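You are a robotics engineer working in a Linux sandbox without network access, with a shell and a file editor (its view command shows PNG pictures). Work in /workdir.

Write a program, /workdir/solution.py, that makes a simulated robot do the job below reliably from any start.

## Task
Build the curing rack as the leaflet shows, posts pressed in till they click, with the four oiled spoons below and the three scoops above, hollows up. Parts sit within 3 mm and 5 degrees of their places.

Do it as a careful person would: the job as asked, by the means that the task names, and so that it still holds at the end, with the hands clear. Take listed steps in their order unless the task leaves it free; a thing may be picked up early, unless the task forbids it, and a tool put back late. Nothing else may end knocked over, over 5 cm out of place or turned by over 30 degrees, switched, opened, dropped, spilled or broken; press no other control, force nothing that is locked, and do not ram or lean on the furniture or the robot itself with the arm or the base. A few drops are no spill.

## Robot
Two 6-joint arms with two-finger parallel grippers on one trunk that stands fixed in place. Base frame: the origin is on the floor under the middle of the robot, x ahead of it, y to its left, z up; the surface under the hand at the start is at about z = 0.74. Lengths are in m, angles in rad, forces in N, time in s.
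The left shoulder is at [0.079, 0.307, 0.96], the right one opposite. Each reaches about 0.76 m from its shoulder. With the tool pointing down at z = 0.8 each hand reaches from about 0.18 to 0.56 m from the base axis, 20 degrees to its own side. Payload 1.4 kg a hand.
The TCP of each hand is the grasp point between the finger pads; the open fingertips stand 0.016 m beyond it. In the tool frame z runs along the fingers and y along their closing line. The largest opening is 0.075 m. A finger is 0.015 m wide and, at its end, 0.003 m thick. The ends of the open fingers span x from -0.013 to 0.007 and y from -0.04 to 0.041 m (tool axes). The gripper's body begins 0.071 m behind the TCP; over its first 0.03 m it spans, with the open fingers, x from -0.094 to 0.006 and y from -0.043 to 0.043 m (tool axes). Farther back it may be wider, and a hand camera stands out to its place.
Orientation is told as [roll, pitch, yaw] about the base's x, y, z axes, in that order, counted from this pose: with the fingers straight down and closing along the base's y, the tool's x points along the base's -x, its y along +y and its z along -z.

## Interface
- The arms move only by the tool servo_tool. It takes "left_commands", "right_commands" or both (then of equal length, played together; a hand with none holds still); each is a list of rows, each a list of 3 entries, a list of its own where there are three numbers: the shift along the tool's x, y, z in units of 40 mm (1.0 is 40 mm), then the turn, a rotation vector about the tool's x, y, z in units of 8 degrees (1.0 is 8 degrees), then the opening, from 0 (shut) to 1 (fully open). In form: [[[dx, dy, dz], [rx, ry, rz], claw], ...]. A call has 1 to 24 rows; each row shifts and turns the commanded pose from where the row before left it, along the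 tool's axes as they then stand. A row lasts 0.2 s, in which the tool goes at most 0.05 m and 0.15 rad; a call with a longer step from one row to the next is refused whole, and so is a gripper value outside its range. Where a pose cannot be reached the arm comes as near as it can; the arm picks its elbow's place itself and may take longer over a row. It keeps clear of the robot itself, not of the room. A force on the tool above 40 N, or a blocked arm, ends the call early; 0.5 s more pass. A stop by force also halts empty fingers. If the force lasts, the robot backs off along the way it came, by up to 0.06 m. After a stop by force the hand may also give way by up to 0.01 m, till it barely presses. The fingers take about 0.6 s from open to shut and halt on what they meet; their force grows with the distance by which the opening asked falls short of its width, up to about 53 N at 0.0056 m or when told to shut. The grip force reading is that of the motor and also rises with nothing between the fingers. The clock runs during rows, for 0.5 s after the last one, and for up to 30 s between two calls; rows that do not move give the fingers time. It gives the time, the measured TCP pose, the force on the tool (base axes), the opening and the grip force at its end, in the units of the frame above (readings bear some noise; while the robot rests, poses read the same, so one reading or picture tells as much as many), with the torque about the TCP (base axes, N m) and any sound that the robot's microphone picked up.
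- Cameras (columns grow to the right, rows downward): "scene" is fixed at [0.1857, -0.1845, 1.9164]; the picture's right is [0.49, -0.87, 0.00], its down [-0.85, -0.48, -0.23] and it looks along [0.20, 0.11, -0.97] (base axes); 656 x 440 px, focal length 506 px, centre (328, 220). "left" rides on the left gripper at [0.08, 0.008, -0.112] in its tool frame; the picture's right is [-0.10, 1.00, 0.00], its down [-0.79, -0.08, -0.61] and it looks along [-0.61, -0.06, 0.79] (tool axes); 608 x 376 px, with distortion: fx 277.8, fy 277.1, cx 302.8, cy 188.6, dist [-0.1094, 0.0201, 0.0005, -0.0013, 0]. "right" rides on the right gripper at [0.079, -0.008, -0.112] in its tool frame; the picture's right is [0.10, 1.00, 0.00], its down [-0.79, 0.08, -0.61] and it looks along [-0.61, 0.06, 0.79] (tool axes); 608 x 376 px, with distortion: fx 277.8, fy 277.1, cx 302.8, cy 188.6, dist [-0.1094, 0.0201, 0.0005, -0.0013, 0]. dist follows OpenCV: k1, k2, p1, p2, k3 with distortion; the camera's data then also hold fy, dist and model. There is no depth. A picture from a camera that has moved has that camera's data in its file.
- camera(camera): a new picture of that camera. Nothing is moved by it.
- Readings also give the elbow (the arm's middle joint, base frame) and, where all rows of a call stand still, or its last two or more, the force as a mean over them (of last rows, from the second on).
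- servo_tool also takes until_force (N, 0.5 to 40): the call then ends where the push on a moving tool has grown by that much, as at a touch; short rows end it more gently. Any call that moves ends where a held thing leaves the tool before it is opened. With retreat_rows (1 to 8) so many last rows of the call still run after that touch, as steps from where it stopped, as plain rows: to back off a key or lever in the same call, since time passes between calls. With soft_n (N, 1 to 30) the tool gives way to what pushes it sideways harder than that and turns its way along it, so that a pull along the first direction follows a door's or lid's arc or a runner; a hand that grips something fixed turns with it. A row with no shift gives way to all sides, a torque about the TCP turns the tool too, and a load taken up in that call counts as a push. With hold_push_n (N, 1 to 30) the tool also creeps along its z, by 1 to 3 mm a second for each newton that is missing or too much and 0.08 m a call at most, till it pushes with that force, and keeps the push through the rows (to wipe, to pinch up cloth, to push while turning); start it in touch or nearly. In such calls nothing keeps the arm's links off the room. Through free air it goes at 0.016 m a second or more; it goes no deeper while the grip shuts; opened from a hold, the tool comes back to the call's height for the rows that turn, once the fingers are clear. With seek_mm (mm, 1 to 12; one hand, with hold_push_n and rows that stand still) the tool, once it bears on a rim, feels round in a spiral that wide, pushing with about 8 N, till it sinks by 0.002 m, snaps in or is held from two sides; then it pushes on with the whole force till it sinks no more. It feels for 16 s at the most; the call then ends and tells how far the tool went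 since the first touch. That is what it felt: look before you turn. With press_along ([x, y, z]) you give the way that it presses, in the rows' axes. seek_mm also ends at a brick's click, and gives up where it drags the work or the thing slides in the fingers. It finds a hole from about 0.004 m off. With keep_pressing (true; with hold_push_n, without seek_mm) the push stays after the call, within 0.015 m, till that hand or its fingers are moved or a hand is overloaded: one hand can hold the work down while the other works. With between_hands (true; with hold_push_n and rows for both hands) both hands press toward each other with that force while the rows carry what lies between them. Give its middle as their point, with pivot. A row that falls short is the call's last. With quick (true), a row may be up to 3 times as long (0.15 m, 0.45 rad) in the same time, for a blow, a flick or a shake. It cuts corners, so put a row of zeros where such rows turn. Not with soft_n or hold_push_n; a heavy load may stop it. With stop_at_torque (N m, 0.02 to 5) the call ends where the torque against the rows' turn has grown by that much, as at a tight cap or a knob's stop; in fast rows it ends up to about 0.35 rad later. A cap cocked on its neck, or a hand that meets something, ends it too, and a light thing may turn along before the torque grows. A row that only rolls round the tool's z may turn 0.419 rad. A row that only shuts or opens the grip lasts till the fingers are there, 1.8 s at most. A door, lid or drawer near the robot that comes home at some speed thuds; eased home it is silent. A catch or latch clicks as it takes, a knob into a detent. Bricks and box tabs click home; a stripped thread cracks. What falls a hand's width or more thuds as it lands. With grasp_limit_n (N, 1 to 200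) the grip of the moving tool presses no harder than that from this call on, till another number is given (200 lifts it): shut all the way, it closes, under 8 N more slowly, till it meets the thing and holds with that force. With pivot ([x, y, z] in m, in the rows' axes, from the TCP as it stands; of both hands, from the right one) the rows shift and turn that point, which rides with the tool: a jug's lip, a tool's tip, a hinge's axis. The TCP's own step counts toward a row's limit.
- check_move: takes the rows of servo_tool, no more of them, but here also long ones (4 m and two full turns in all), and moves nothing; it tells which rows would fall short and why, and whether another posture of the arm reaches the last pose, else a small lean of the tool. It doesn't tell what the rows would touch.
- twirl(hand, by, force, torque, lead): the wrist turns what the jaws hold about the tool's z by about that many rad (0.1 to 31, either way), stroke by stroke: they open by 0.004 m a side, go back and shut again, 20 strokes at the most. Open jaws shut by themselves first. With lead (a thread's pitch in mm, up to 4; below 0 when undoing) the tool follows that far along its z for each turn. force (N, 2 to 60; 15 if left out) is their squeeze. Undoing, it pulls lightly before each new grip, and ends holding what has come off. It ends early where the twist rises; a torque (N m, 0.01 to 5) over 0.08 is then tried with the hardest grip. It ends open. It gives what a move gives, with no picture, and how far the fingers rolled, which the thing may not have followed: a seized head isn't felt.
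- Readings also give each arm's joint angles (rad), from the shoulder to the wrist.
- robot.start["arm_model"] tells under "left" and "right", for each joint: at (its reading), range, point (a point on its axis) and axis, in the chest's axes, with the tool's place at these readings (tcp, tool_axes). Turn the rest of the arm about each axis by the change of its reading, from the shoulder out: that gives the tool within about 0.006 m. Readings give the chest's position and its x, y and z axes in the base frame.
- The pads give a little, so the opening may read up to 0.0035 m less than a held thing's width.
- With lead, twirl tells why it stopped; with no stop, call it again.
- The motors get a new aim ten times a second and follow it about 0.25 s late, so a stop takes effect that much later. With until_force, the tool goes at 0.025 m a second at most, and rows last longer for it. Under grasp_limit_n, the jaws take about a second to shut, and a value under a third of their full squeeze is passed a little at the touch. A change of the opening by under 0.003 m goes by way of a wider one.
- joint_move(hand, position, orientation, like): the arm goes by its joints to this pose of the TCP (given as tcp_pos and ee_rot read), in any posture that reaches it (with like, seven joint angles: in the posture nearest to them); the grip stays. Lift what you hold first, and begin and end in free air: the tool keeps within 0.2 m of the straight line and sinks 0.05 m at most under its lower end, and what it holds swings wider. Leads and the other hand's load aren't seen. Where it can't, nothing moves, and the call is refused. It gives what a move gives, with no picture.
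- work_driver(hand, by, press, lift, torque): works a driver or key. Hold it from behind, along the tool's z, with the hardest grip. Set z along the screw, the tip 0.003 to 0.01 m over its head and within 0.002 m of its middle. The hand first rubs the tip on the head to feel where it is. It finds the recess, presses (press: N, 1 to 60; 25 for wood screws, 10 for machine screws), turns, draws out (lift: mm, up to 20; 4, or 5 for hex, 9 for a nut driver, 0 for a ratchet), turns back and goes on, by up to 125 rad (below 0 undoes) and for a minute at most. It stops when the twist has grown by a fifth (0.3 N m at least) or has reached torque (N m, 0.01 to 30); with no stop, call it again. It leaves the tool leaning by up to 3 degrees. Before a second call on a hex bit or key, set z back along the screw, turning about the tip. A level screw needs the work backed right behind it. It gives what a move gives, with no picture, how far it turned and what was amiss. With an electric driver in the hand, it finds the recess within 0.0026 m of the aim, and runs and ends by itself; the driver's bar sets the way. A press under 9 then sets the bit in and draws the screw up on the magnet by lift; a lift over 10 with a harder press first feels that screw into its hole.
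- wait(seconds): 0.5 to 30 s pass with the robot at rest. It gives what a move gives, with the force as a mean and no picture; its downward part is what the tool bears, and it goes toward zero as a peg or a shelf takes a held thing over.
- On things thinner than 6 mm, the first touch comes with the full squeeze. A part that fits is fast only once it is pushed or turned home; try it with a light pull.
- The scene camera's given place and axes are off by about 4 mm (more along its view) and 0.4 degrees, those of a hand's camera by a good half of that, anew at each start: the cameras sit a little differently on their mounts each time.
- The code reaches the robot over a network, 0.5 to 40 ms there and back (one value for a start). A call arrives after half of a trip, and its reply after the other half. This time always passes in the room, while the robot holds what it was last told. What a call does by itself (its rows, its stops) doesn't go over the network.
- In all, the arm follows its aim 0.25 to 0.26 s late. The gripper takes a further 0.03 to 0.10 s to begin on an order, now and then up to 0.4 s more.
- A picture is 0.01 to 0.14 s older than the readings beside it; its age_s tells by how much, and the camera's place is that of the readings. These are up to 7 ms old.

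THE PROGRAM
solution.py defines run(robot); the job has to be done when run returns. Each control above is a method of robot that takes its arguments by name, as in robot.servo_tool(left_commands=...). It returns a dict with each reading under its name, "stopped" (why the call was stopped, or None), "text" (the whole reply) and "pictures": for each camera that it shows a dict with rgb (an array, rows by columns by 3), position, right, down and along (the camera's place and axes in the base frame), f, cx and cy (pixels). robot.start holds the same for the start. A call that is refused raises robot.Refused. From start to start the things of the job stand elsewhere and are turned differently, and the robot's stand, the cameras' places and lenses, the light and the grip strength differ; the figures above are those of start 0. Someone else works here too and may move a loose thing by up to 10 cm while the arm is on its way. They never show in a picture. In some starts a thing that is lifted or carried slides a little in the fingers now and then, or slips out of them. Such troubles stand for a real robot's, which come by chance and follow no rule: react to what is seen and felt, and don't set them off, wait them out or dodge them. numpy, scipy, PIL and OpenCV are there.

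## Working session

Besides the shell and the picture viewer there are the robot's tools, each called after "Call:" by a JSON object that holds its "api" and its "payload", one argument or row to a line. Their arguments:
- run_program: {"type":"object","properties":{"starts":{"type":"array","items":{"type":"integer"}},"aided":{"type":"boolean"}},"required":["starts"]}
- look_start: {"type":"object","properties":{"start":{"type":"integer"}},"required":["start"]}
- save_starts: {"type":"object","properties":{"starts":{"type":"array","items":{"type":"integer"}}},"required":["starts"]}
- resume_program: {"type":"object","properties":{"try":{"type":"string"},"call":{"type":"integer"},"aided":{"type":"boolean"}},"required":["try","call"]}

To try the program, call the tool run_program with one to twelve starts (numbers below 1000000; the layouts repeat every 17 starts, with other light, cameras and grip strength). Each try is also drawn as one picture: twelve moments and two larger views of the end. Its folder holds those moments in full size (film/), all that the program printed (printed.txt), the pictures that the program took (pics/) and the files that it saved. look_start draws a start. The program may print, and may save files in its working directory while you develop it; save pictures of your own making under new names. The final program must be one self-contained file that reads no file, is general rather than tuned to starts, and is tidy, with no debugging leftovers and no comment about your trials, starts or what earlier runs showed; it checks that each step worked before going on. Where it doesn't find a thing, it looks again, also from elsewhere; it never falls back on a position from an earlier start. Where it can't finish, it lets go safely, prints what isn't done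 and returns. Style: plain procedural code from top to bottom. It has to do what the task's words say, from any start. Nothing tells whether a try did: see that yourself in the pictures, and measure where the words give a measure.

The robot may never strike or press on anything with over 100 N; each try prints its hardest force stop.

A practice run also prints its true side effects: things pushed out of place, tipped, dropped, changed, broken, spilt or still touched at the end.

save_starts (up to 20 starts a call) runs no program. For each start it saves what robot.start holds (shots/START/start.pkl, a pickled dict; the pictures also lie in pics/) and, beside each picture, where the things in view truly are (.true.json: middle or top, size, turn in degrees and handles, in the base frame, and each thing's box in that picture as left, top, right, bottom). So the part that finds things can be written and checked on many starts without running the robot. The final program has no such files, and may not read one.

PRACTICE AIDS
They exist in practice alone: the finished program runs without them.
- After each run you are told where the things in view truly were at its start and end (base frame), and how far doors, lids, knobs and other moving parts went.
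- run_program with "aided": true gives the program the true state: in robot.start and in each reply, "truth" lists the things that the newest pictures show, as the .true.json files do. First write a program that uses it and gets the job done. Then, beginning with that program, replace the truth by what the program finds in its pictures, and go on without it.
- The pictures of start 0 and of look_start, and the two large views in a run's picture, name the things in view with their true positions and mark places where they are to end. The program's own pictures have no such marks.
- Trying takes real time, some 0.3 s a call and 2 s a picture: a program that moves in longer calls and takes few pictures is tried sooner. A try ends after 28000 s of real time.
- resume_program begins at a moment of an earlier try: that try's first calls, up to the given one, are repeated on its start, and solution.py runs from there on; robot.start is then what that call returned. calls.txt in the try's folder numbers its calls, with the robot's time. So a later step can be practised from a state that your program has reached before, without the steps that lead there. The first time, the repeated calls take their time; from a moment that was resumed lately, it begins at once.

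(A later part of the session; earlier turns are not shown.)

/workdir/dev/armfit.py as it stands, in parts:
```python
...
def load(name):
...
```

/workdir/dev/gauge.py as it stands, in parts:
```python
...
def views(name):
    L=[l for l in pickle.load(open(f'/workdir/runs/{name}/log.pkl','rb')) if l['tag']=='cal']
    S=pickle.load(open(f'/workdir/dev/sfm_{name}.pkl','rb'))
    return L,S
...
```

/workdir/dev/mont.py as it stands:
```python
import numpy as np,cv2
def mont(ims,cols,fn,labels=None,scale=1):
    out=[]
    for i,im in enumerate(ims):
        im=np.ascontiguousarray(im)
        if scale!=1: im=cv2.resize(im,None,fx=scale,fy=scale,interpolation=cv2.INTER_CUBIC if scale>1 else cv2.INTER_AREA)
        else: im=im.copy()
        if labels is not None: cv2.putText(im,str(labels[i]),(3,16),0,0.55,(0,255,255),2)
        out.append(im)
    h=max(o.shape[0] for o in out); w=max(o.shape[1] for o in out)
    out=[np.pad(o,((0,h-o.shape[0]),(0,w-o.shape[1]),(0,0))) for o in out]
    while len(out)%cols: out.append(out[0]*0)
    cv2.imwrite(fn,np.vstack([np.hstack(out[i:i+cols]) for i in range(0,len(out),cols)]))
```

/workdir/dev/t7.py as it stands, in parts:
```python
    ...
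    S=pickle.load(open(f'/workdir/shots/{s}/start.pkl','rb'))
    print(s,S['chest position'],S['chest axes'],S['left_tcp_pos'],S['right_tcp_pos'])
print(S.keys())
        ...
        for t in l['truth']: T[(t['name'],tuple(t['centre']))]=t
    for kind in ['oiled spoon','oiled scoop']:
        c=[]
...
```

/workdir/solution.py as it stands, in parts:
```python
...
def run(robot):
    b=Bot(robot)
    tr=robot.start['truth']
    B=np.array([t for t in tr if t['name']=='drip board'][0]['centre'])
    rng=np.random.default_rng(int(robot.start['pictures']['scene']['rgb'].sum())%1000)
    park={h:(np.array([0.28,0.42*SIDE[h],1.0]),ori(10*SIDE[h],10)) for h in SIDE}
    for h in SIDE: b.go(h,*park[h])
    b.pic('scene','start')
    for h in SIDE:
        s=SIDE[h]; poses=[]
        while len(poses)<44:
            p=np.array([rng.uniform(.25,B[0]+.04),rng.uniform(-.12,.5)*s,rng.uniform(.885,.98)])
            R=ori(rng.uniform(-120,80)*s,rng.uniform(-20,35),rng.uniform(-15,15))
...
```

View /workdir/v/a.png

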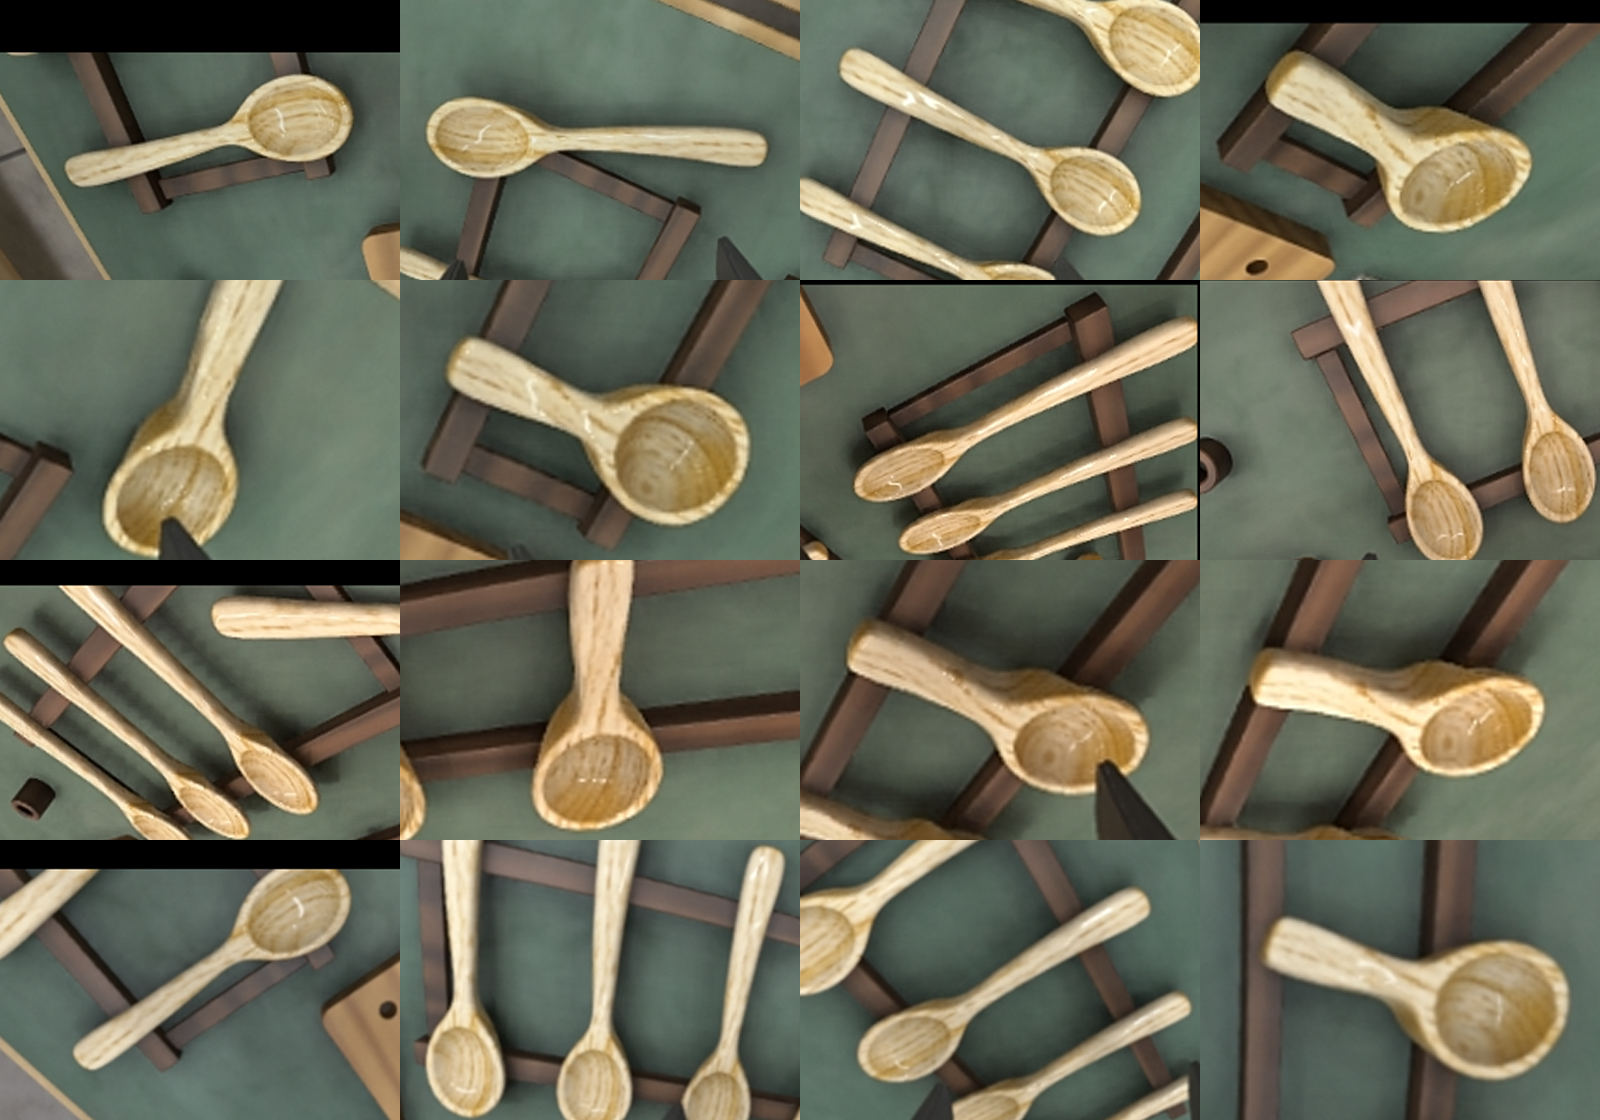

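View /workdir/v/b.png

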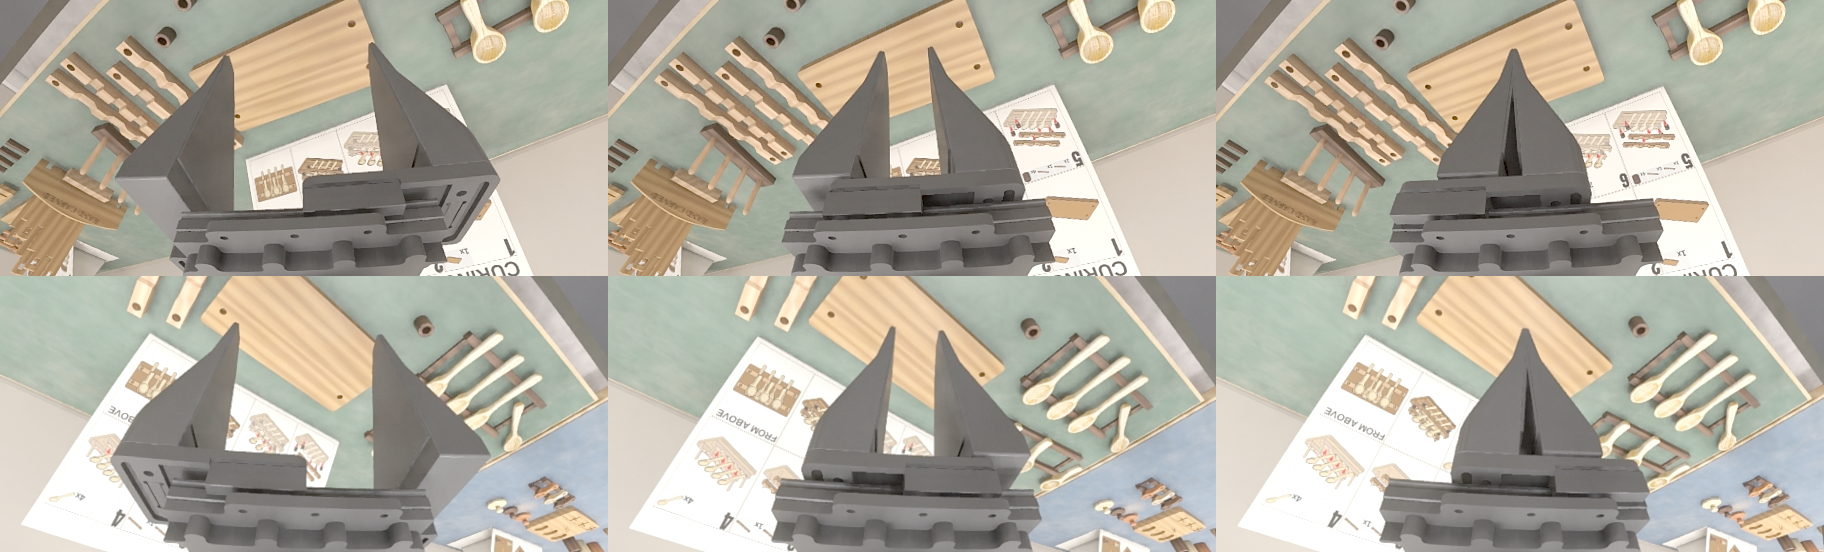

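```bash
mkdir -p /workdir/src; cd /workdir/src; cat > 10_head.py <<'E'
"""Builds the curing rack: posts, spoon combs, spoons, spacers, scoop combs, scoops.

Lengths are in mm and the table top is z = 0. The outlines of the known parts are fitted to
the pictures of the hand cameras. One Gaussian estimate holds the poses of all things together
with the errors of both arms, so every picture also calibrates the arm that took it. Each part
is carried to its place with a grasp that is planned against this estimate; where no single
grasp will do, the part is put down on the way and gripped anew, also by the other hand.
"""
import cv2
import numpy as np
from scipy.spatial import ConvexHull
from scipy.spatial.transform import Rotation

DEG = np.pi / 180
TABLE_HEIGHT = 740.0
SIDE = {"left": 1, "right": -1}
OTHER = {"left": "right", "right": "left"}


# ---------------------------------------------------------------- poses

def turn(axis, angle):
    """Poses (one for each angle) turned about the x, y or z axis."""
    angle = np.asarray(angle, float)
    result = np.tile(np.eye(4), angle.shape + (1, 1))
    i, j = (axis + 1) % 3, (axis + 2) % 3
    result[..., i, i] = result[..., j, j] = np.cos(angle)
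    result[..., j, i] = np.sin(angle)
    result[..., i, j] = -np.sin(angle)
    return result


def shift(x=0.0, y=0.0, z=0.0):
    offset = np.stack(np.broadcast_arrays(x, y, z), -1)
    result = np.tile(np.eye(4), offset.shape[:-1] + (1, 1))
    result[..., :3, 3] = offset
    return result


def inverse(pose):
    result = pose.copy()
    result[..., :3, :3] = np.swapaxes(pose[..., :3, :3], -1, -2)
    result[..., :3, 3:] = -result[..., :3, :3] @ pose[..., :3, 3:]
    return result


def apply(pose, points):
    return points @ np.swapaxes(pose[..., :3, :3], -1, -2) + pose[..., None, :3, 3]


def motion(twist):
    """The pose for a shift and a rotation vector."""
    result = shift(*twist[:3])
    result[:3, :3] = cv2.Rodrigues(np.array(twist[3:], float))[0]
    return result


def twist_of(pose):
    return np.r_[pose[:3, 3], Rotation.from_matrix(pose[:3, :3]).as_rotvec()]


def adjoint(pose):
    """Expresses small motions of the frame at pose in the frame that pose is given in."""
    result = np.zeros((6, 6))
    result[:3, :3] = result[3:, 3:] = pose[:3, :3]
    x, y, z = pose[:3, 3]
    result[:3, 3:] = np.array([[0, -z, y], [z, 0, -x], [-y, x, 0]]) @ pose[:3, :3]
    return result


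def length(vectors):
    return np.sqrt((vectors * vectors).sum(-1))


def unit(vectors):
    return vectors / (length(vectors)[..., None] + 1e-12)


def grid(*axes):
    """All combinations of the values, as one array for each axis."""
    return [a.ravel() for a in np.meshgrid(*axes, indexing="ij")]


def aim(x, y, z, yaw=0.0, tilt=0.0):
    """A tool pose: fingers down, leant forward by tilt and then turned by yaw (degrees)."""
    return shift(x, y, z) @ turn(2, yaw * DEG) @ turn(1, np.pi - tilt * DEG)


# ---------------------------------------------------------------- the arms

JOINT_AXES = (2, 1, 1, 1, 0, 2)
LINKS = shift(*np.array([[20, 0, 0], [0, 0, 264], [-60, 0, 245], [0, 0, 74], [0, 0, 0],
                         [44, 0, 166.3]]).T)
JOINT_LOW = np.array([-2.583, -1.535, 0.45, -1.535, -1.535, -2.059])
JOINT_HIGH = np.array([2.583, 2.059, 3.054, 1.535, 1.535, 2.059])
LINK_WEIGHTS = 9.81 * np.array([0.15, 1.47, 0.98, 0.46, 0.35, 0.75])
LINK_CENTRES = np.array([[0, 0, 0], [0, 0, 130], [-50, 0, 120], [0, 0, 50], [0, 0, 20], [0, 0, 60]])
SAG = np.array([0, 0.04, 0.04, 0.33, 0.5, 0]) * DEG / 1000
BACKLASH = np.array([0, 0.04, 0, 0.1, 0.07, 0]) * DEG


def joint_frames(base, angles):
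    """The frames of the six joints and then of the tool."""
    frames = []
    for i, axis in enumerate(JOINT_AXES):
        frames.append(base @ turn(axis, angles[..., i]))
        base = frames[-1] @ LINKS[i]
    return frames + [base]


def joint_angles(base, tool):
    """The joint angles for tool poses, and how far (rad) they keep inside their ranges."""
    wrist = inverse(base) @ tool @ inverse(LINKS[5])
    swing = np.arctan2(wrist[..., 1, 3], wrist[..., 0, 3])
    wrist = turn(2, -swing) @ wrist
    lean = -np.arcsin(np.clip(wrist[..., 1, 2], -1, 1))
    pitch = np.arctan2(wrist[..., 0, 2], wrist[..., 2, 2]) % (2 * np.pi)
    rest = turn(0, -lean) @ turn(1, -pitch) @ wrist
    roll = np.arctan2(rest[..., 1, 0], rest[..., 0, 0])
    out = wrist[..., 0, 3] - 20 - 74 * np.sin(pitch)
    up = wrist[..., 2, 3] - 74 * np.cos(pitch)
    upper, fore, crook = 264, np.hypot(60, 245), np.arctan2(60, 245)
    cosine = (out ** 2 + up ** 2 - upper ** 2 - fore ** 2) / (2 * upper * fore)
    bend = np.arccos(np.clip(cosine, -1, 1))
    lift = np.arctan2(out, up) - np.arctan2(fore * np.sin(bend), upper + fore * np.cos(bend))
    angles = np.stack([swing, lift, bend + crook, pitch - lift - bend - crook, lean, roll], -1)
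    slack = np.minimum(angles - JOINT_LOW, JOINT_HIGH - angles).min(-1)
    return angles, slack - np.maximum(cosine - 1, 0)


def droop(angles):
    """How far gravity bends each joint beyond its reading."""
    frames = joint_frames(np.eye(4), angles)
    centres = np.array([apply(f, c[None])[0] for f, c in zip(frames, LINK_CENTRES)])
    torques = np.zeros(6)
    for i, axis in enumerate(JOINT_AXES):
        x, y, _ = LINK_WEIGHTS[i:] @ (centres[i:] - frames[i][:3, 3])
        torques[i] = frames[i][:3, axis] @ [-y, x, 0]
    return SAG * torques + BACKLASH * np.tanh(torques / 50)


E
cat > 20_shapes.py <<'E'
# ---------------------------------------------------------------- shapes

TABLE, WOOD, PALE, HOLLOW, DARK, HOLE, PAPER, STEEL, UNSEEN = range(9)


def block(low, high):
    return np.stack(grid(*zip(low, high)), -1).astype(float)


def oval(x, y, z, a, b, count=20):
    angle = np.arange(count) * 2 * np.pi / count
    return np.stack([x + a * np.cos(angle), y + b * np.sin(angle), np.full(count, z)], -1)


def lathe(profile):
    return np.vstack([oval(0, 0, z, r, r, 16) for z, r in profile])


def solid(material, parts, holes=(), lining=HOLE, smooth=False, boxes=None, seams=()):
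    """A shape made of convex parts; holes are (x, y, z, a, b) ovals on its level faces."""
    planes, starts, edges = [], [], []
    for corners in parts:
        hull = ConvexHull(corners)
        starts.append(sum(map(len, planes)))
        planes.append(np.unique(hull.equations.round(5), axis=0))
        face, k = np.nonzero(hull.neighbors > np.arange(len(hull.neighbors))[:, None])
        a = corners[hull.simplices[face, (k + 1) % 3]]
        b = corners[hull.simplices[face, (k + 2) % 3]]
        n, m = hull.equations[face, :3], hull.equations[hull.neighbors[face, k], :3]
        seam = np.isin(a[:, 0], seams) & (a[:, 0] == b[:, 0])
        bend = (n * m).sum(1)
        edges.append(np.c_[a, b, n, m, bend < 0.8][(bend < 0.99999) & ~seam])
    middle = np.vstack(parts)[:, 2].mean()
    for hole in holes:
        rim = oval(*hole, 32)
        normal = np.tile([0, 0, np.sign(hole[2] - middle)], (len(rim), 1))
        edges.append(np.c_[rim, np.roll(rim, 1, 0), normal, normal, np.ones(len(rim))])
    edges = np.vstack(edges)
    along = edges[:, 3:6] - edges[:, :3]
    count = np.ceil(length(along) / 2).astype(int)
    index = np.repeat(np.arange(len(edges)), count)
    share = np.concatenate([(np.arange(n) + 0.5) / n for n in count])
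    corners = np.vstack(parts)
    return dict(material=material, lining=lining, smooth=smooth, holes=holes, corners=corners,
                planes=np.vstack(planes).astype(np.float32), starts=np.array(starts),
                low=corners.min(0), high=corners.max(0), parts=parts,
                boxes=np.array(boxes or [(p.min(0), p.max(0)) for p in parts], float),
                points=edges[index, :3] + share[:, None] * along[index],
                tangents=unit(along)[index], spans=(length(along) / count)[index],
                normals=edges[index, 6:12].reshape(-1, 2, 3), sharp=edges[index, 12] > 0)


def board_shape():
    rim = np.vstack([oval(x, y, z, 8, 8, 16) for x in (-134, 134) for y in (-67, 67) for z in (0, 18)])
    return solid(WOOD, [rim], [(u, v, 18, 6, 6) for u, v in POST_SPOTS])


def comb_shape(notches, top, bottom):
    feet = [-137.5] + [u + s * bottom for u in notches for s in (-1, 1)] + [137.5]
    crowns = [-137.5] + [u + s * top for u in notches for s in (-1, 1)] + [137.5]
    teeth = [np.array([(x, y, z) for z, ends in ((14, feet), (22, crowns))
                       for x in ends[i:i + 2] for y in (-11, 11)], float)
             for i in range(0, len(feet), 2)]
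    holes = [(u, 0, z, 6.7, 6.7) for u in (-122, 122) for z in (0, 22)]
    return solid(WOOD, [block((-137.5, -11, 0), (137.5, 11, 14))] + teeth, holes,
                 boxes=[((-137.5, -11, 0), (137.5, 11, 22))])


def carved_shape(sections, bowl, hollow):
    """Handle sections are (x, half width, bottom, top); bowl slices are (x, z, a, b)."""
    round_off = oval(0, 0, 0, 1, 1, 12)[:, :2]
    round_off = np.sign(round_off) * abs(round_off) ** 0.7
    rings = [np.c_[np.full(12, x), w * round_off[:, 0], (high + low + (high - low) * round_off[:, 1]) / 2]
             for x, w, low, high in sections]
    parts = [np.vstack(rings[:4])] + [np.vstack(pair) for pair in zip(rings[3:], rings[4:])]
    parts.append(np.vstack([oval(x, 0, z, a, b, 24) for x, z, a, b in bowl]))
    return solid(PALE, parts, [(hollow[0], 0, bowl[-1][1]) + tuple(hollow[1:])], HOLLOW, True,
                 seams=[s[0] for s in sections[3:]])


def rest_shape(gauge):
    rails = [block((-134, y - 7, 0), (134, y + 7, 14)) for y in (-gauge / 2, gauge / 2)]
    ties = [block((x - 5, 7 - gauge / 2, 0), (x + 5, gauge / 2 - 7, 8)) for x in (-124, 124)]
    return solid(DARK, rails + ties)


def finger_shape(levels, side):
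    """Levels are (z, front x, back x, inner y, outer y) in the tool's axes, for the shut hand."""
    slices = [block((front, inner, z), (back, outer, z)) * [1, side, 1]
              for z, front, back, inner, outer in levels]
    return solid(STEEL, [np.vstack(pair) for pair in zip(slices, slices[1:])])


POST_SPOTS = [(-122, 39), (122, 39), (-122, -39), (122, -39)]
SPOON_SPOTS = (-75, -25, 25, 75)
SCOOP_SPOTS = (-66, 0, 66)
POST_LENGTH = 100
FINGER = [(16, -3, 7, 0, 2.5), (-8, -23, 8, 0, 7), (-35, -45, 8, 1.5, 17), (-52, -90, 8, 3.5, 24)]
SPOON = ([(-86, 4, 2, 6), (-84, 7, 0.5, 7.5), (-78, 8.5, 0, 8), (-50, 8, 0, 8), (-15, 5.5, 0, 8),
          (15, 4.5, 0, 8), (26, 6, 0, 10), (36, 13, 0, 12)],
         [(57, 0, 17, 10), (57, 6, 27, 18), (57, 12, 29, 20)], (57, 25, 16.5))
SCOOP = ([(-57, 5, 2, 8), (-55, 8, 0.5, 9.5), (-50, 9, 0, 10), (-35, 8.5, 0, 10), (-22, 7.5, 0, 10),
          (-10, 6.5, 0, 11), (0, 8.5, 0, 15), (10, 16, 0, 20)],
         [(30, 0, 14, 13), (30, 9, 24, 22), (30, 20, 27, 24.5)], (30.5, 22.5, 21))
SHAPES = {
    "board": board_shape(),
    "post": solid(WOOD, [lathe([(0, 3), (5, 6), (POST_LENGTH - 5, 6), (POST_LENGTH, 3)])], smooth=True),
    "spacer": solid(DARK, [lathe([(0, 12), (26, 12)])], [(0, 0, z, 6.5, 6.5) for z in (0, 26)], smooth=True),
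    "spoon bowl comb": comb_shape(SPOON_SPOTS, 22.5, 12.5),
    "spoon handle comb": comb_shape(SPOON_SPOTS, 11.5, 8.5),
    "scoop bowl comb": comb_shape(SCOOP_SPOTS, 22.5, 12.5),
    "scoop handle comb": comb_shape(SCOOP_SPOTS, 13.7, 10.7),
    "spoon": carved_shape(*SPOON),
    "scoop": carved_shape(*SCOOP),
    "spoon rest": rest_shape(106),
    "scoop rest": rest_shape(70),
    "holder": solid(DARK, [block((-100, -21, 0), (100, 21, 18))]),
    "leaflet": solid(PAPER, [apply(turn(0, 60 * DEG), block((-210, 0, -1), (210, 300, 0)))]),
    "finger+": finger_shape(FINGER, 1),
    "finger-": finger_shape(FINGER, -1),
    "palm": solid(UNSEEN, [block((-95, -75, -100), (12, 75, -50))]),
}


E
cat > 30_estimate.py <<'E'
# ---------------------------------------------------------------- the estimate
#
# A thing is a dict with its kind, its pose on its parent (None, the board, a tool, ...) and its
# slot in the covariance. A tool has 18 numbers there: errors of its joints' zeros, errors that
# depend on the posture, and the error of its base.

ZERO_SIGMA = np.full(6, 1.3 * DEG)
WOBBLE_SIGMA = np.array([0.08, 0.1, 0.1, 0.15, 0.15, 0.15]) * DEG
BASE_SIGMA = np.array([1.5, 1.5, 2.5, 0.6 * DEG, 0.6 * DEG, 0.01 * DEG])
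MOUNT_SIGMA = np.array([2.5, 2.5, 2.5, 0.3 * DEG, 0.3 * DEG, 0.3 * DEG])
FLAT_SIGMA = np.array([6, 6, 0.15, 0.1 * DEG, 0.1 * DEG, 4 * DEG])


def new_slot(state, sigma):
    start = len(state["covariance"])
    state["covariance"] = np.pad(state["covariance"], (0, len(sigma)))
    slot = slice(start, start + len(sigma))
    state["covariance"][slot, slot] = np.diag(np.square(sigma))
    return slot


def add_thing(state, kind, pose, sigma, parent=None):
    thing = dict(kind=kind, pose=pose, parent=parent, slot=new_slot(state, sigma), doubts=0)
    state["things"].append(thing)
    return thing


def remove_thing(state, thing):
    state["things"] = [t for t in state["things"] if t is not thing]


def things_of(state, *kinds):
    return [t for t in state["things"] if t["kind"] in kinds]


def world_pose(thing):
    return thing["pose"] if thing["parent"] is None else world_pose(thing["parent"]) @ thing["pose"]


def set_pose(state, thing, pose, parent, sigma, axes=None):
    """Forgets what was known of a thing. Sigma is along its own axes or those of the pose axes."""
    thing["pose"] = pose if parent is None else inverse(world_pose(parent)) @ pose
    thing["parent"], thing["doubts"] = parent, 0
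    spread = np.diag(sigma) if axes is None else adjoint(inverse(pose) @ axes) * sigma
    slot, covariance = thing["slot"], state["covariance"]
    covariance[slot, :] = covariance[:, slot] = 0
    covariance[slot, slot] = spread @ spread.T


def loosen(state, thing, sigma, axes=None):
    """Allows for a thing having moved by about sigma."""
    spread = np.diag(sigma) if axes is None else adjoint(inverse(world_pose(thing)) @ axes) * sigma
    state["covariance"][thing["slot"], thing["slot"]] += spread @ spread.T


def pose_tool(tool):
    """Sets a tool's true pose, and how it depends on the arm's errors, from the joint readings."""
    errors = tool["errors"]
    base = tool["base"] @ motion(errors[12:])
    frames = joint_frames(base, tool["angles"] + tool["droop"] + errors[:6] + errors[6:12])
    tool["pose"] = frames[-1]
    back = inverse(frames[-1])
    joints = np.array([adjoint(back @ f)[:, 3 + axis] for f, axis in zip(frames, JOINT_AXES)]).T
    tool["jacobian"] = np.hstack([joints, joints, adjoint(back @ base)])


def true_base(tool):
    return tool["base"] @ motion(tool["errors"][12:])


def readings_for(tool, pose):
    """The joint readings at which the tool truly stands at pose, and their slack."""
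    angles, _ = joint_angles(true_base(tool), pose)
    angles = angles - droop(angles) - tool["errors"][:6] - tool["errors"][6:12]
    return angles, np.minimum(angles - JOINT_LOW, JOINT_HIGH - angles).min()


def set_posture(state, hand, angles, opening):
    """Takes new readings of an arm; what was learnt about its former posture fades."""
    tool = state["tools"][hand]
    kept = np.exp(-length(angles - tool["angles"]) / 1.0)
    wobble = slice(tool["slot"].start + 6, tool["slot"].start + 12)
    covariance = state["covariance"]
    covariance[wobble, :] *= kept
    covariance[:, wobble] *= kept
    covariance[wobble, wobble] += np.diag(WOBBLE_SIGMA ** 2) * (1 - kept ** 2)
    tool["errors"][6:12] *= kept
    tool.update(angles=angles, droop=droop(angles), opening=opening)
    for finger, side in zip(tool["fingers"], (1, -1)):
        finger["pose"] = shift(0, side * opening / 2, 0)
    pose_tool(tool)


def jacobian(state, thing, frame):
    """How the numbers of the estimate move a thing, as a motion in the axes of frame."""
    result = np.zeros((6, len(state["covariance"])))
    back = inverse(frame)
    while thing is not None:
        if thing["slot"] is not None:
            result[:, thing["slot"]] = adjoint(back @ world_pose(thing)) @ thing.get("jacobian", np.eye(6))
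        thing = thing["parent"]
    return result


def fuse(state, rows, information, gradient):
    """Kalman update with a measurement of the motion rows @ numbers."""
    spread = state["covariance"] @ rows.T
    gain = spread @ np.linalg.inv(np.eye(6) + information @ rows @ spread)
    change = gain @ gradient
    covariance = state["covariance"] - gain @ information @ spread.T
    state["covariance"] = (covariance + covariance.T) / 2
    for tool in state["tools"].values():
        tool["errors"] += change[tool["slot"]]
        pose_tool(tool)
    for thing in state["things"] + [tool["camera"] for tool in state["tools"].values()]:
        if thing["slot"] is not None:
            thing["pose"] = thing["pose"] @ motion(change[thing["slot"]])


def read_pose(reply, hand):
    pose = shift(*np.array(reply[hand + "_tcp_pos"]) * 1000 - [0, 0, TABLE_HEIGHT])
    pose[:3, :3] = Rotation.from_euler("xyz", reply[hand + "_ee_rot"]).as_matrix()
    return pose @ turn(1, np.pi)


def read_camera(picture):
    pose = shift(*np.array(picture["position"]) * 1000 - [0, 0, TABLE_HEIGHT])
    u, _, v = np.linalg.svd(np.array([picture["right"], picture["down"], picture["along"]]).T)
    pose[:3, :3] = u @ v
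    return pose


def take_readings(state, reply):
    for hand, tool in state["tools"].items():
        angles, _ = joint_angles(tool["base"], read_pose(reply, hand))
        set_posture(state, hand, angles, 1000 * reply[hand + "_gripper_width"])


def new_state(robot):
    start = robot.start
    state = dict(robot=robot, covariance=np.zeros((0, 0)), things=[], tools={},
                 random=np.random.default_rng(0))
    chest = np.array(start["chest position"]) * 1000 - [0, 0, TABLE_HEIGHT]
    for hand, side in SIDE.items():
        mount = inverse(read_pose(start, hand)) @ read_camera(start["pictures"][hand])
        tool = dict(hand=hand, parent=None, base=shift(*chest + [60, 300 * side, 0]), mount=mount,
                    slot=new_slot(state, np.r_[ZERO_SIGMA, WOBBLE_SIGMA, BASE_SIGMA]),
                    errors=np.zeros(18), angles=np.zeros(6), command=read_pose(start, hand),
                    claw=1.0, held=None, tints=[])
        tool["camera"] = dict(parent=tool, pose=mount, slot=new_slot(state, MOUNT_SIGMA))
        parts = [dict(kind=kind, parent=tool, pose=np.eye(4), slot=None, doubts=0)
                 for kind in ("finger+", "finger-", "palm")]
        tool["fingers"] = parts[:2]
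        state["things"] += parts
        state["tools"][hand] = tool
    take_readings(state, start)
    return state


E
cat > 40_fit.py <<'E'
# ---------------------------------------------------------------- fitting outlines to pictures
#
# Colours are (brightness, redness, blueness) as logarithms, relative to the table's colour.
# For each material: the colour of a level face, the brightness of an upright one, the spread.

LOOKS = np.array([
    [0.00, 0.00, 0.00, 0.00, 0.30, 0.05, 0.05],
    [0.35, 0.45, -0.35, -0.30, 0.35, 0.12, 0.16],
    [0.50, 0.30, -0.25, 0.00, 0.35, 0.12, 0.22],
    [0.25, 0.35, -0.40, 0.25, 0.30, 0.12, 0.22],
    [-0.40, 0.38, 0.05, -1.10, 0.40, 0.12, 0.10],
    [-0.90, 0.55, -0.25, -0.90, 0.50, 0.25, 0.30],
    [0.70, 0.18, 0.08, 0.70, 0.35, 0.08, 0.10],
    [-0.90, 0.18, 0.11, -0.90, 0.50, 0.08, 0.08],
    [-0.90, 0.18, 0.11, -0.90, 0.50, 0.08, 0.08]])
TABLE_TINT = np.array([-0.18, -0.11])
VIEW_SIGMA = np.array([0.15, 0.15, 0.15, 0.08 * DEG, 0.08 * DEG, 0.08 * DEG])
EDGE_SIGMA = 0.55


def log_colour(rgb):
    logs = np.log(np.maximum(rgb, 0) + np.float32(5))
    return np.stack([logs.mean(-1), logs[..., 0] - logs[..., 1], logs[..., 2] - logs[..., 1]], -1)


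def plain_colour(colour):
    green = colour[..., 0] - (colour[..., 1] + colour[..., 2]) / 3
    return np.exp(np.stack([green + colour[..., 1], green, green + colour[..., 2]], -1)) - 5


def project(view, points):
    """Pixels of points in the camera's axes; those outside the lens's field land far off."""
    depth = np.maximum(points[..., 2], 1)
    x, y = points[..., 0] / depth, points[..., 1] / depth
    k1, k2, p1, p2, k3 = view["dist"]
    r = np.minimum(x * x + y * y, 3)
    scale = 1 + r * (k1 + r * (k2 + r * k3))
    u = x * scale + 2 * p1 * x * y + p2 * (r + 2 * x * x)
    v = y * scale + p1 * (r + 2 * y * y) + 2 * p2 * x * y
    pixels = np.stack([view["f"] * u + view["cx"], view["fy"] * v + view["cy"]], -1)
    return np.where(((r < 3) & (depth > 1))[..., None], pixels, -1000).astype(np.float32)


def in_picture(view, pixels, border):
    return ((pixels > border) & (pixels < view["size"] - 1 - border)).all(-1)


def sample(image, pixels):
    return cv2.remap(image, pixels[..., 0], pixels[..., 1], cv2.INTER_LINEAR, borderMode=cv2.BORDER_REPLICATE)


def new_view(state, hand, picture):
    """Prepares a picture: the arm's posture in it and the colour of the table in its light."""
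    tool = state["tools"][hand]
    rgb = cv2.GaussianBlur(picture["rgb"].astype(np.float32), (0, 0), 0.6)
    angles, _ = joint_angles(tool["base"], read_camera(picture) @ inverse(tool["mount"]))
    view = {key: picture[key] for key in ("f", "fy", "cx", "cy", "dist")}
    view.update(hand=hand, rgb=rgb, size=np.array(rgb.shape[1::-1]), angles=angles, opening=tool["opening"])
    colours = log_colour(rgb[2::4, 2::4]).reshape(-1, 3)
    if tool["tints"]:
        table = np.median(tool["tints"], 0)
    else:
        table = np.median(log_colour(rgb[320:360, 220:390]).reshape(-1, 3), 0) + np.r_[0.8, TABLE_TINT]
    for width in (0.08, 0.06, 0.05, 0.04):
        near = length((colours - table) / [0.7, width, width]) < 1
        if near.mean() > 0.04:
            table = np.median(colours[near], 0)
    if near.mean() > 0.1:
        tool["tints"].append(table)
    view["table"] = table
    return view


def recall(state, view):
    """Puts the estimate's arm where it stood for a view."""
    set_posture(state, view["hand"], view["angles"], view["opening"])
    return state["tools"][view["hand"]]["camera"]


def stage(state):
    return [(thing, world_pose(thing)) for thing in state["things"]]


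def cast(scene, eye, rays):
    """What the rays meet first: distance, index in the scene (-1: table), material and normal."""
    distance = eye[2] / np.maximum(-rays[:, 2], 1e-3)
    owner = np.full(len(rays), -1)
    material = np.full(len(rays), TABLE)
    normal = np.tile([0.0, 0.0, 1.0], (len(rays), 1))
    for index, (thing, pose) in enumerate(scene):
        shape = SHAPES[thing["kind"]]
        origin = (eye - pose[:3, 3]) @ pose[:3, :3]
        local = rays @ pose[:3, :3] + 1e-9
        a, b = (shape["low"] - origin) / local, (shape["high"] - origin) / local
        near = np.flatnonzero(np.maximum(np.minimum(a, b).max(1), 0) < np.minimum(np.maximum(a, b).min(1), distance))
        if not len(near):
            continue
        planes = shape["planes"]
        slope = local[near].astype(np.float32) @ planes[:, :3].T + np.float32(1e-9)
        crossing = -(planes[:, :3] @ origin + planes[:, 3]).astype(np.float32) / slope
        entries = np.where(slope < 0, crossing, np.float32(0))
        enter = np.maximum.reduceat(entries, shape["starts"], 1)
        leave = np.minimum.reduceat(np.where(slope > 0, crossing, np.float32(1e9)), shape["starts"], 1)
        first = np.where((enter < leave) & (enter > 0), enter, np.float32(1e9)).min(1)
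        hit = first < distance[near]
        near, first = near[hit], first[hit]
        facing = planes[(entries[hit] == first[:, None]).argmax(1), :3]
        distance[near], owner[near], material[near] = first, index, shape["material"]
        normal[near] = facing @ pose[:3, :3].T
        spot = origin + local[near] * first[:, None]
        for x, y, z, a, b in shape["holes"]:
            material[near[length((spot - [x, y, z]) / [a, b, 0.3]) < 1]] = shape["lining"]
    return distance, owner, material, normal


def shade(material, normal):
    colour = LOOKS[material, :3]
    upright = LOOKS[material, 3]
    colour[..., 0] = upright + (colour[..., 0] - upright) * np.sqrt(np.clip(normal[..., 2], 0, 1))
    return colour


def outline(scene, index, view, camera, most):
    """Points on the edges of a thing that should show in a view, with the colours beside them."""
    thing, pose = scene[index]
    shape = SHAPES[thing["kind"]]
    to_camera = inverse(camera) @ pose
    eye = inverse(to_camera)[:3, 3]
    front = ((eye - shape["points"])[:, None] * shape["normals"]).sum(-1) > 0
    chosen = np.flatnonzero((front[:, 0] != front[:, 1]) | front[:, 0] & shape["sharp"])
    points, tangents = shape["points"][chosen], shape["tangents"][chosen]
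    pixels = project(view, apply(to_camera, points))
    along = project(view, apply(to_camera, points + 0.2 * tangents)) - pixels
    spans = length(along) / 0.2 * shape["spans"][chosen] * in_picture(view, pixels, 3)
    step = max(3, spans.sum() / most)
    picks = np.searchsorted(np.cumsum(spans), np.arange(step / 2, spans.sum(), step))
    if len(picks) < 6:
        return None
    points, pixels, along = points[picks], pixels[picks], unit(along[picks])
    across = unit(np.cross(points - eye, tangents[picks]))
    sideways = along[:, ::-1] * [1, -1]
    scale = ((project(view, apply(to_camera, points + 0.2 * across)) - pixels) * sideways).sum(1) / 0.2
    sideways, scale = sideways * np.sign(scale)[:, None], np.maximum(abs(scale), 0.05)
    beside = points + np.array([-2.2, -0.3, 0.3, 2.2])[:, None, None] * across / scale[:, None]
    hits = cast(scene, camera[:3, 3], unit(beside - eye).reshape(-1, 3) @ pose[:3, :3].T)
    distance, owner, material, normal = [h.reshape((4, -1) + h.shape[1:]) for h in hits]
    colour = shade(material, normal)
    before = distance < length(points - eye) - 1.5
    good = ~(before[1] & before[2]) & ~(before & (owner != index)).any(0) & (material != UNSEEN).all(0)
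    good &= (length(colour[1] - colour[2]) > 0.1) & (length(colour[0] - colour[3]) > 0.15)
    for outer, inner in ((0, 1), (3, 2)):
        rounded = shape["smooth"] & (owner[outer] == index) & (owner[inner] == index)
        good &= rounded | (length(colour[outer] - colour[inner]) < 0.3)
    if good.sum() < 6:
        return None
    return dict(pixels=pixels[good], along=along[good], sideways=sideways[good], step=step,
                rows=(scale[:, None] * np.c_[across, np.cross(points, across)])[good],
                colours=colour[::3, good], materials=material[::3, good], points=points[good])


def edge_peaks(view, edges, reach):
    """For each outline point the likeliest edges within reach pixels: offsets and weights."""
    offsets = np.arange(-int(reach) * 2 - 8, int(reach) * 2 + 9) / 2
    lines = edges["pixels"][:, None] + offsets[:, None] * edges["sideways"][:, None]
    profile = sum(sample(view["rgb"], (lines + k * edges["along"][:, None]).astype(np.float32))
                  for k in (-0.8, 0.8)) / 2
    contrast = np.diff(plain_colour(edges["colours"] + view["table"]), axis=0)[0]
    slope = ((profile[:, 2:] - profile[:, :-2]) * unit(contrast)[:, None]).sum(-1)
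    left, middle, right = slope[:, 2:-4], slope[:, 3:-3], slope[:, 4:-2]
    colour = log_colour(profile) - view["table"]
    misfit = 0
    for side, seen in enumerate((colour[:, :-8], colour[:, 8:])):
        error = (seen - edges["colours"][side][:, None]) / LOOKS[edges["materials"][side], 4:][:, None]
        misfit = misfit + (error ** 2).sum(-1)
    strength = np.clip((middle - 1.5) / (0.15 * length(contrast)[:, None]), 0, 1)
    weight = ((middle > left) & (middle >= right)) * strength / (1 + (misfit / 12) ** 2)
    place = offsets[4:-4] + 0.25 * (right - left) / np.maximum(2 * middle - left - right, 1e-6)
    best = np.argsort(-weight, 1)[:, :4]
    weight = np.take_along_axis(weight, best, 1)
    return np.take_along_axis(place, best, 1) * (weight > 0), weight


def match(state, rows, places, weights, mean, covariance, tries):
    """The motion that lays the outline on the edges found, searched from several beginnings."""
    precision = np.linalg.inv(covariance)
    spread = np.sqrt(((rows @ covariance) * rows).sum(1).mean())
    guesses = state["random"].normal(size=(tries, 6)) @ np.linalg.cholesky(covariance).T * 1.3 + mean
    guesses[0] = 0
    products = (rows[:, :, None] * rows[:, None]).reshape(-1, 36)
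    for sigma in np.geomspace(max(1.2, spread * 0.5), 0.8, 10):
        errors = places - (guesses @ rows.T)[..., None]
        likely = weights * np.exp(-0.5 * (errors / sigma) ** 2)
        total = likely.sum(-1) + 0.1
        trust = likely.sum(-1) / total
        normal = (trust @ products).reshape(-1, 6, 6) / sigma ** 2 + precision
        pull = ((likely * places).sum(-1) / total) @ rows / sigma ** 2 + precision @ mean
        guesses = np.linalg.solve(normal, pull[..., None])[..., 0]
    surprise = ((guesses - mean) @ precision * (guesses - mean)).sum(1)
    best = np.argmax(np.log(total).sum(1) / 4 - surprise / 2)
    worth = 1 / (EDGE_SIGMA ** 2 * (1 + len(rows) / 60))
    return dict(twist=guesses[best], surprise=surprise[best], support=likely[best].max(-1).mean(),
                information=(trust[best] @ products).reshape(6, 6) * worth,
                gradient=((likely[best] * places).sum(-1) / total[best]) @ rows * worth)


def measure(state, thing, view, most=160):
    """Fits a thing to a view. Nothing is changed yet; None where too little of it shows."""
    camera = state["tools"][view["hand"]]["camera"]
    scene = stage(state)
    index = [t is thing for t, _ in scene].index(True)
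    pose, eye = scene[index][1], world_pose(camera)
    rows = jacobian(state, thing, pose) - jacobian(state, camera, pose)
    noise = np.diag(VIEW_SIGMA ** 2)
    covariance = rows @ state["covariance"] @ rows.T + noise
    twist, fit = np.zeros(6), None
    for attempt in range(4):
        scene[index] = (thing, pose @ motion(twist))
        edges = outline(scene, index, view, eye, most)
        if edges is None:
            return None
        spread = np.sqrt(((edges["rows"] @ covariance) * edges["rows"]).sum(1).max())
        reach = np.clip(2.5 * spread + 2, 3, 30 if attempt == 0 else 5)
        places, weights = edge_peaks(view, edges, reach)
        fit = match(state, edges["rows"], places, weights, -twist, covariance,
                    24 if attempt == 0 and reach > 5 else 1)
        gradient = fit["gradient"] + fit["information"] @ twist
        twist = twist + fit["twist"]
        if abs(edges["rows"] @ fit["twist"]).max() < 1.5:
            break
    soften = np.linalg.inv(np.eye(6) + fit["information"] @ noise)
    fit.update(rows=rows, information=soften @ fit["information"], gradient=soften @ gradient,
               twist=twist, shown=len(edges["rows"]) * edges["step"], edges=edges)
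    return fit


def accept(state, fit):
    fuse(state, fit["rows"], fit["information"], fit["gradient"])


E
cat > ../build.sh <<'E'
#!/bin/sh
# final: ./build.sh ; development: ./build.sh hook.py
cd /workdir; cat src/[0-9]*.py > dev/sol.py; cp dev/sol.py solution.py; [ -n "$1" ] && cat dev/$1 >> solution.py; true
E
chmod +x ../build.sh; cat [0-9]*.py > ../dev/sol.py; cd ../dev
cat > dv.py <<'E'
import os; os.environ['OMP_NUM_THREADS']='1'; os.environ['OPENBLAS_NUM_THREADS']='1'
import pickle,numpy as np,cv2,time,types,sys
import sol; from sol import *
from mont import mont
np.set_printoptions(precision=2,suppress=True,linewidth=200)
NAMES={'drip board':'board','oiled spoon':'spoon','oiled scoop':'scoop','rack post':'post'}
def true_pose(t):
    k=NAMES.get(t['name'],t['name']); c=np.array(t['centre'])*1000
    return k,shift(c[0],c[1],c[2]-740)@turn(2,t['yaw']*DEG)@shift(0,0,-t['size'][2]*500)
def draw(state,view,things=None,scale=2,fits=()):
    im=cv2.resize(view['rgb'].clip(0,255).astype('u1')[:,:,::-1],None,fx=scale,fy=scale,interpolation=cv2.INTER_CUBIC)
    sc=stage(state); cam=view['pose'] if 'pose' in view and things=='fixed' else world_pose(state['tools'][view['hand']]['camera'])
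    for i,(t,_) in enumerate(sc):
        e=outline(sc,i,view,cam,200)
        if e is None: continue
        pl,w=edge_peaks(view,e,3); s=(w*np.exp(-.5*(pl/.8)**2)).max(1)
        for p,k in zip(e['pixels'],s):
            cv2.circle(im,tuple(int(x) for x in np.round(((p+.5)*scale-.5)*8)),6,(255,80,0) if k>.4 else (0,0,255),-1,cv2.LINE_AA,3)
    return im
def old(name):
    L=pickle.load(open(f'/workdir/runs/{name}/log.pkl','rb')); C=[l for l in L if l['tag']=='cal']
    st=dict(C[0]['read']); f={h:[l for l in C if l['cam']==h][0] for h in SIDE}
    st['pictures']={h:f[h]['pic'] for h in SIDE}
    for h in SIDE:
        for k in('_tcp_pos','_ee_rot'): st[h+k]=f[h]['read'][h+k]
    T={}
    for l in L:
        for t in l['truth']: T[(t['name'],tuple(t['centre']))]=t
    return L,C,new_state(types.SimpleNamespace(start=st)),list(T.values())
E
cat > t9.py <<'E'
from dv import *
name=sys.argv[1]
L,C,state,T=old(name); G=pickle.load(open(f'g_{name}.pkl','rb'))
for t in T:
    k,P=true_pose(t)
    add_thing(state,k,P,np.array([1,1,.15,.1*DEG,.1*DEG,1*DEG]) if k not in('spoon','scoop','post') else np.array([1,1,1,(3+t['tilt'])*DEG,(1+t['tilt'])*DEG,1*DEG]))
ims=[];t0=time.time()
for i,l in enumerate(C):
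    take_readings(state,l['read']); v=new_view(state,l['cam'],l['pic']); cam=recall(state,v); out=[]
    for t in sorted(state['things'],key=lambda t:t['kind']!='board'):
        if t['slot'] is None: continue
        f=measure(state,t,v)
        if f:
            out.append(f"{t['kind'][:5]}{f['support']:.2f}")
            if f['support']>.35 and f['shown']>60: accept(state,f)
    S=shift(*G['C'][i]*1000-[0,0,740]); S[:3,:3]=G['R'][i]; d=twist_of(inverse(S)@world_pose(cam))
    if i%44<5 or i%11==0: print(i,d[:3],d[3:]/DEG,v['table'],*out[:9])
    if i in(15,30,48,60): ims.append(draw(state,v,scale=1.5))
print(time.time()-t0); mont(ims,2,'../v/a.png')
E
python t9.py 005_start1
```

```text
0 [1.39 1.55 0.92] [ 0.16 -0.2   0.02] [ 4.69 -0.17 -0.15] board0.60 space0.64 space0.72 space0.74 spoon0.70 spoon0.88 scoop0.82 scoop0.62 scoop0.58
1 [2.46 1.21 0.78] [ 0.06 -0.25  0.13] [ 4.64 -0.16 -0.14] board0.79 space0.82 space0.69 space0.76 space0.72 spoon0.58 spoon0.82 spoon0.67 spoon0.45
2 [ 2.55 -0.2   0.4 ] [-0.1  -0.18  0.14] [ 4.74 -0.16 -0.13] space0.79 spoon0.57 spoon0.53 spoon0.39 scoop0.58 scoop0.58
3 [ 1.28 -1.26 -1.16] [-0.24 -0.12  0.13] [ 4.61 -0.17 -0.14] board0.76 space0.76 space0.61 space0.64 space0.66 spoon0.46 spoon0.45
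4 [ 1.7  -0.17 -0.69] [-0.09 -0.16  0.18] [ 4.58 -0.17 -0.13] board0.83 space0.76 space0.71 spoon0.52 scoop0.54
11 [ 1.33 -0.09 -0.59] [-0.04 -0.09  0.24] [ 4.58 -0.16 -0.14] board0.87 space0.83 space0.77 spoon0.63 spoon0.60 scoop0.55 scoop0.55
22 [ 0.99  0.59 -0.25] [-0.03 -0.14  0.24] [ 4.72 -0.17 -0.14] board0.91 space0.78 space0.76 space0.79 spoon0.86 spoon0.89 spoon0.66 spoon0.65 scoop0.82
33 [-0.66  0.31  0.35] [-0.09 -0.15  0.08] [ 4.55 -0.18 -0.16] board0.89 spoon0.42 spoon0.45 spoon0.56 spoon0.65 scoop0.43 scoop0.47 scoop0.49
44 [ 0.31  1.32 -0.92] [ 0.3  -0.04  0.25] [ 4.69 -0.15 -0.16] space0.58 space0.79 space0.78 spoon0.83 spoon0.86 spoon0.31 spoon0.38 spoon0.25 spoon0.32
45 [ 0.01  0.35 -1.89] [ 0.16 -0.24  0.04] [ 4.67 -0.15 -0.16] board0.90 spoon0.80 spoon0.89 scoop0.81 scoop0.70
46 [ 0.27  0.08 -1.54] [ 0.08 -0.27  0.05] [ 4.78 -0.15 -0.16] board0.90 spoon0.71 spoon0.89 scoop0.83 scoop0.79
47 [ 0.68  0.5  -1.01] [ 0.12 -0.24  0.14] [ 4.71 -0.16 -0.16] board0.83 space0.68 space0.84 space0.71 spoon0.76 spoon0.85 spoon0.16 spoon0.39 spoon0.41
48 [ 2.09  1.25 -1.74] [ 0.17 -0.33  0.13] [ 4.72 -0.16 -0.16] board0.91 space0.62 space0.79 space0.65 space0.69 spoon0.83 spoon0.86 spoon0.24 spoon0.37
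55 [-0.58  0.76 -1.14] [0.08 0.08 0.31] [ 4.76 -0.15 -0.15] spoon0.74 spoon0.83 scoop0.66 scoop0.64
66 [ 0.4   0.85 -0.63] [ 0.14 -0.27  0.13] [ 4.78 -0.13 -0.15] board0.86 spoon0.75 spoon0.64 scoop0.73 scoop0.71
77 [-0.94  0.66 -0.02] [ 0.03 -0.01  0.17] [ 4.6  -0.14 -0.15] board0.84 space0.81 space0.81 space0.70 spoon0.37 spoon0.52 spoon0.53 spoon0.44 scoop0.17
15.553296327590942
```

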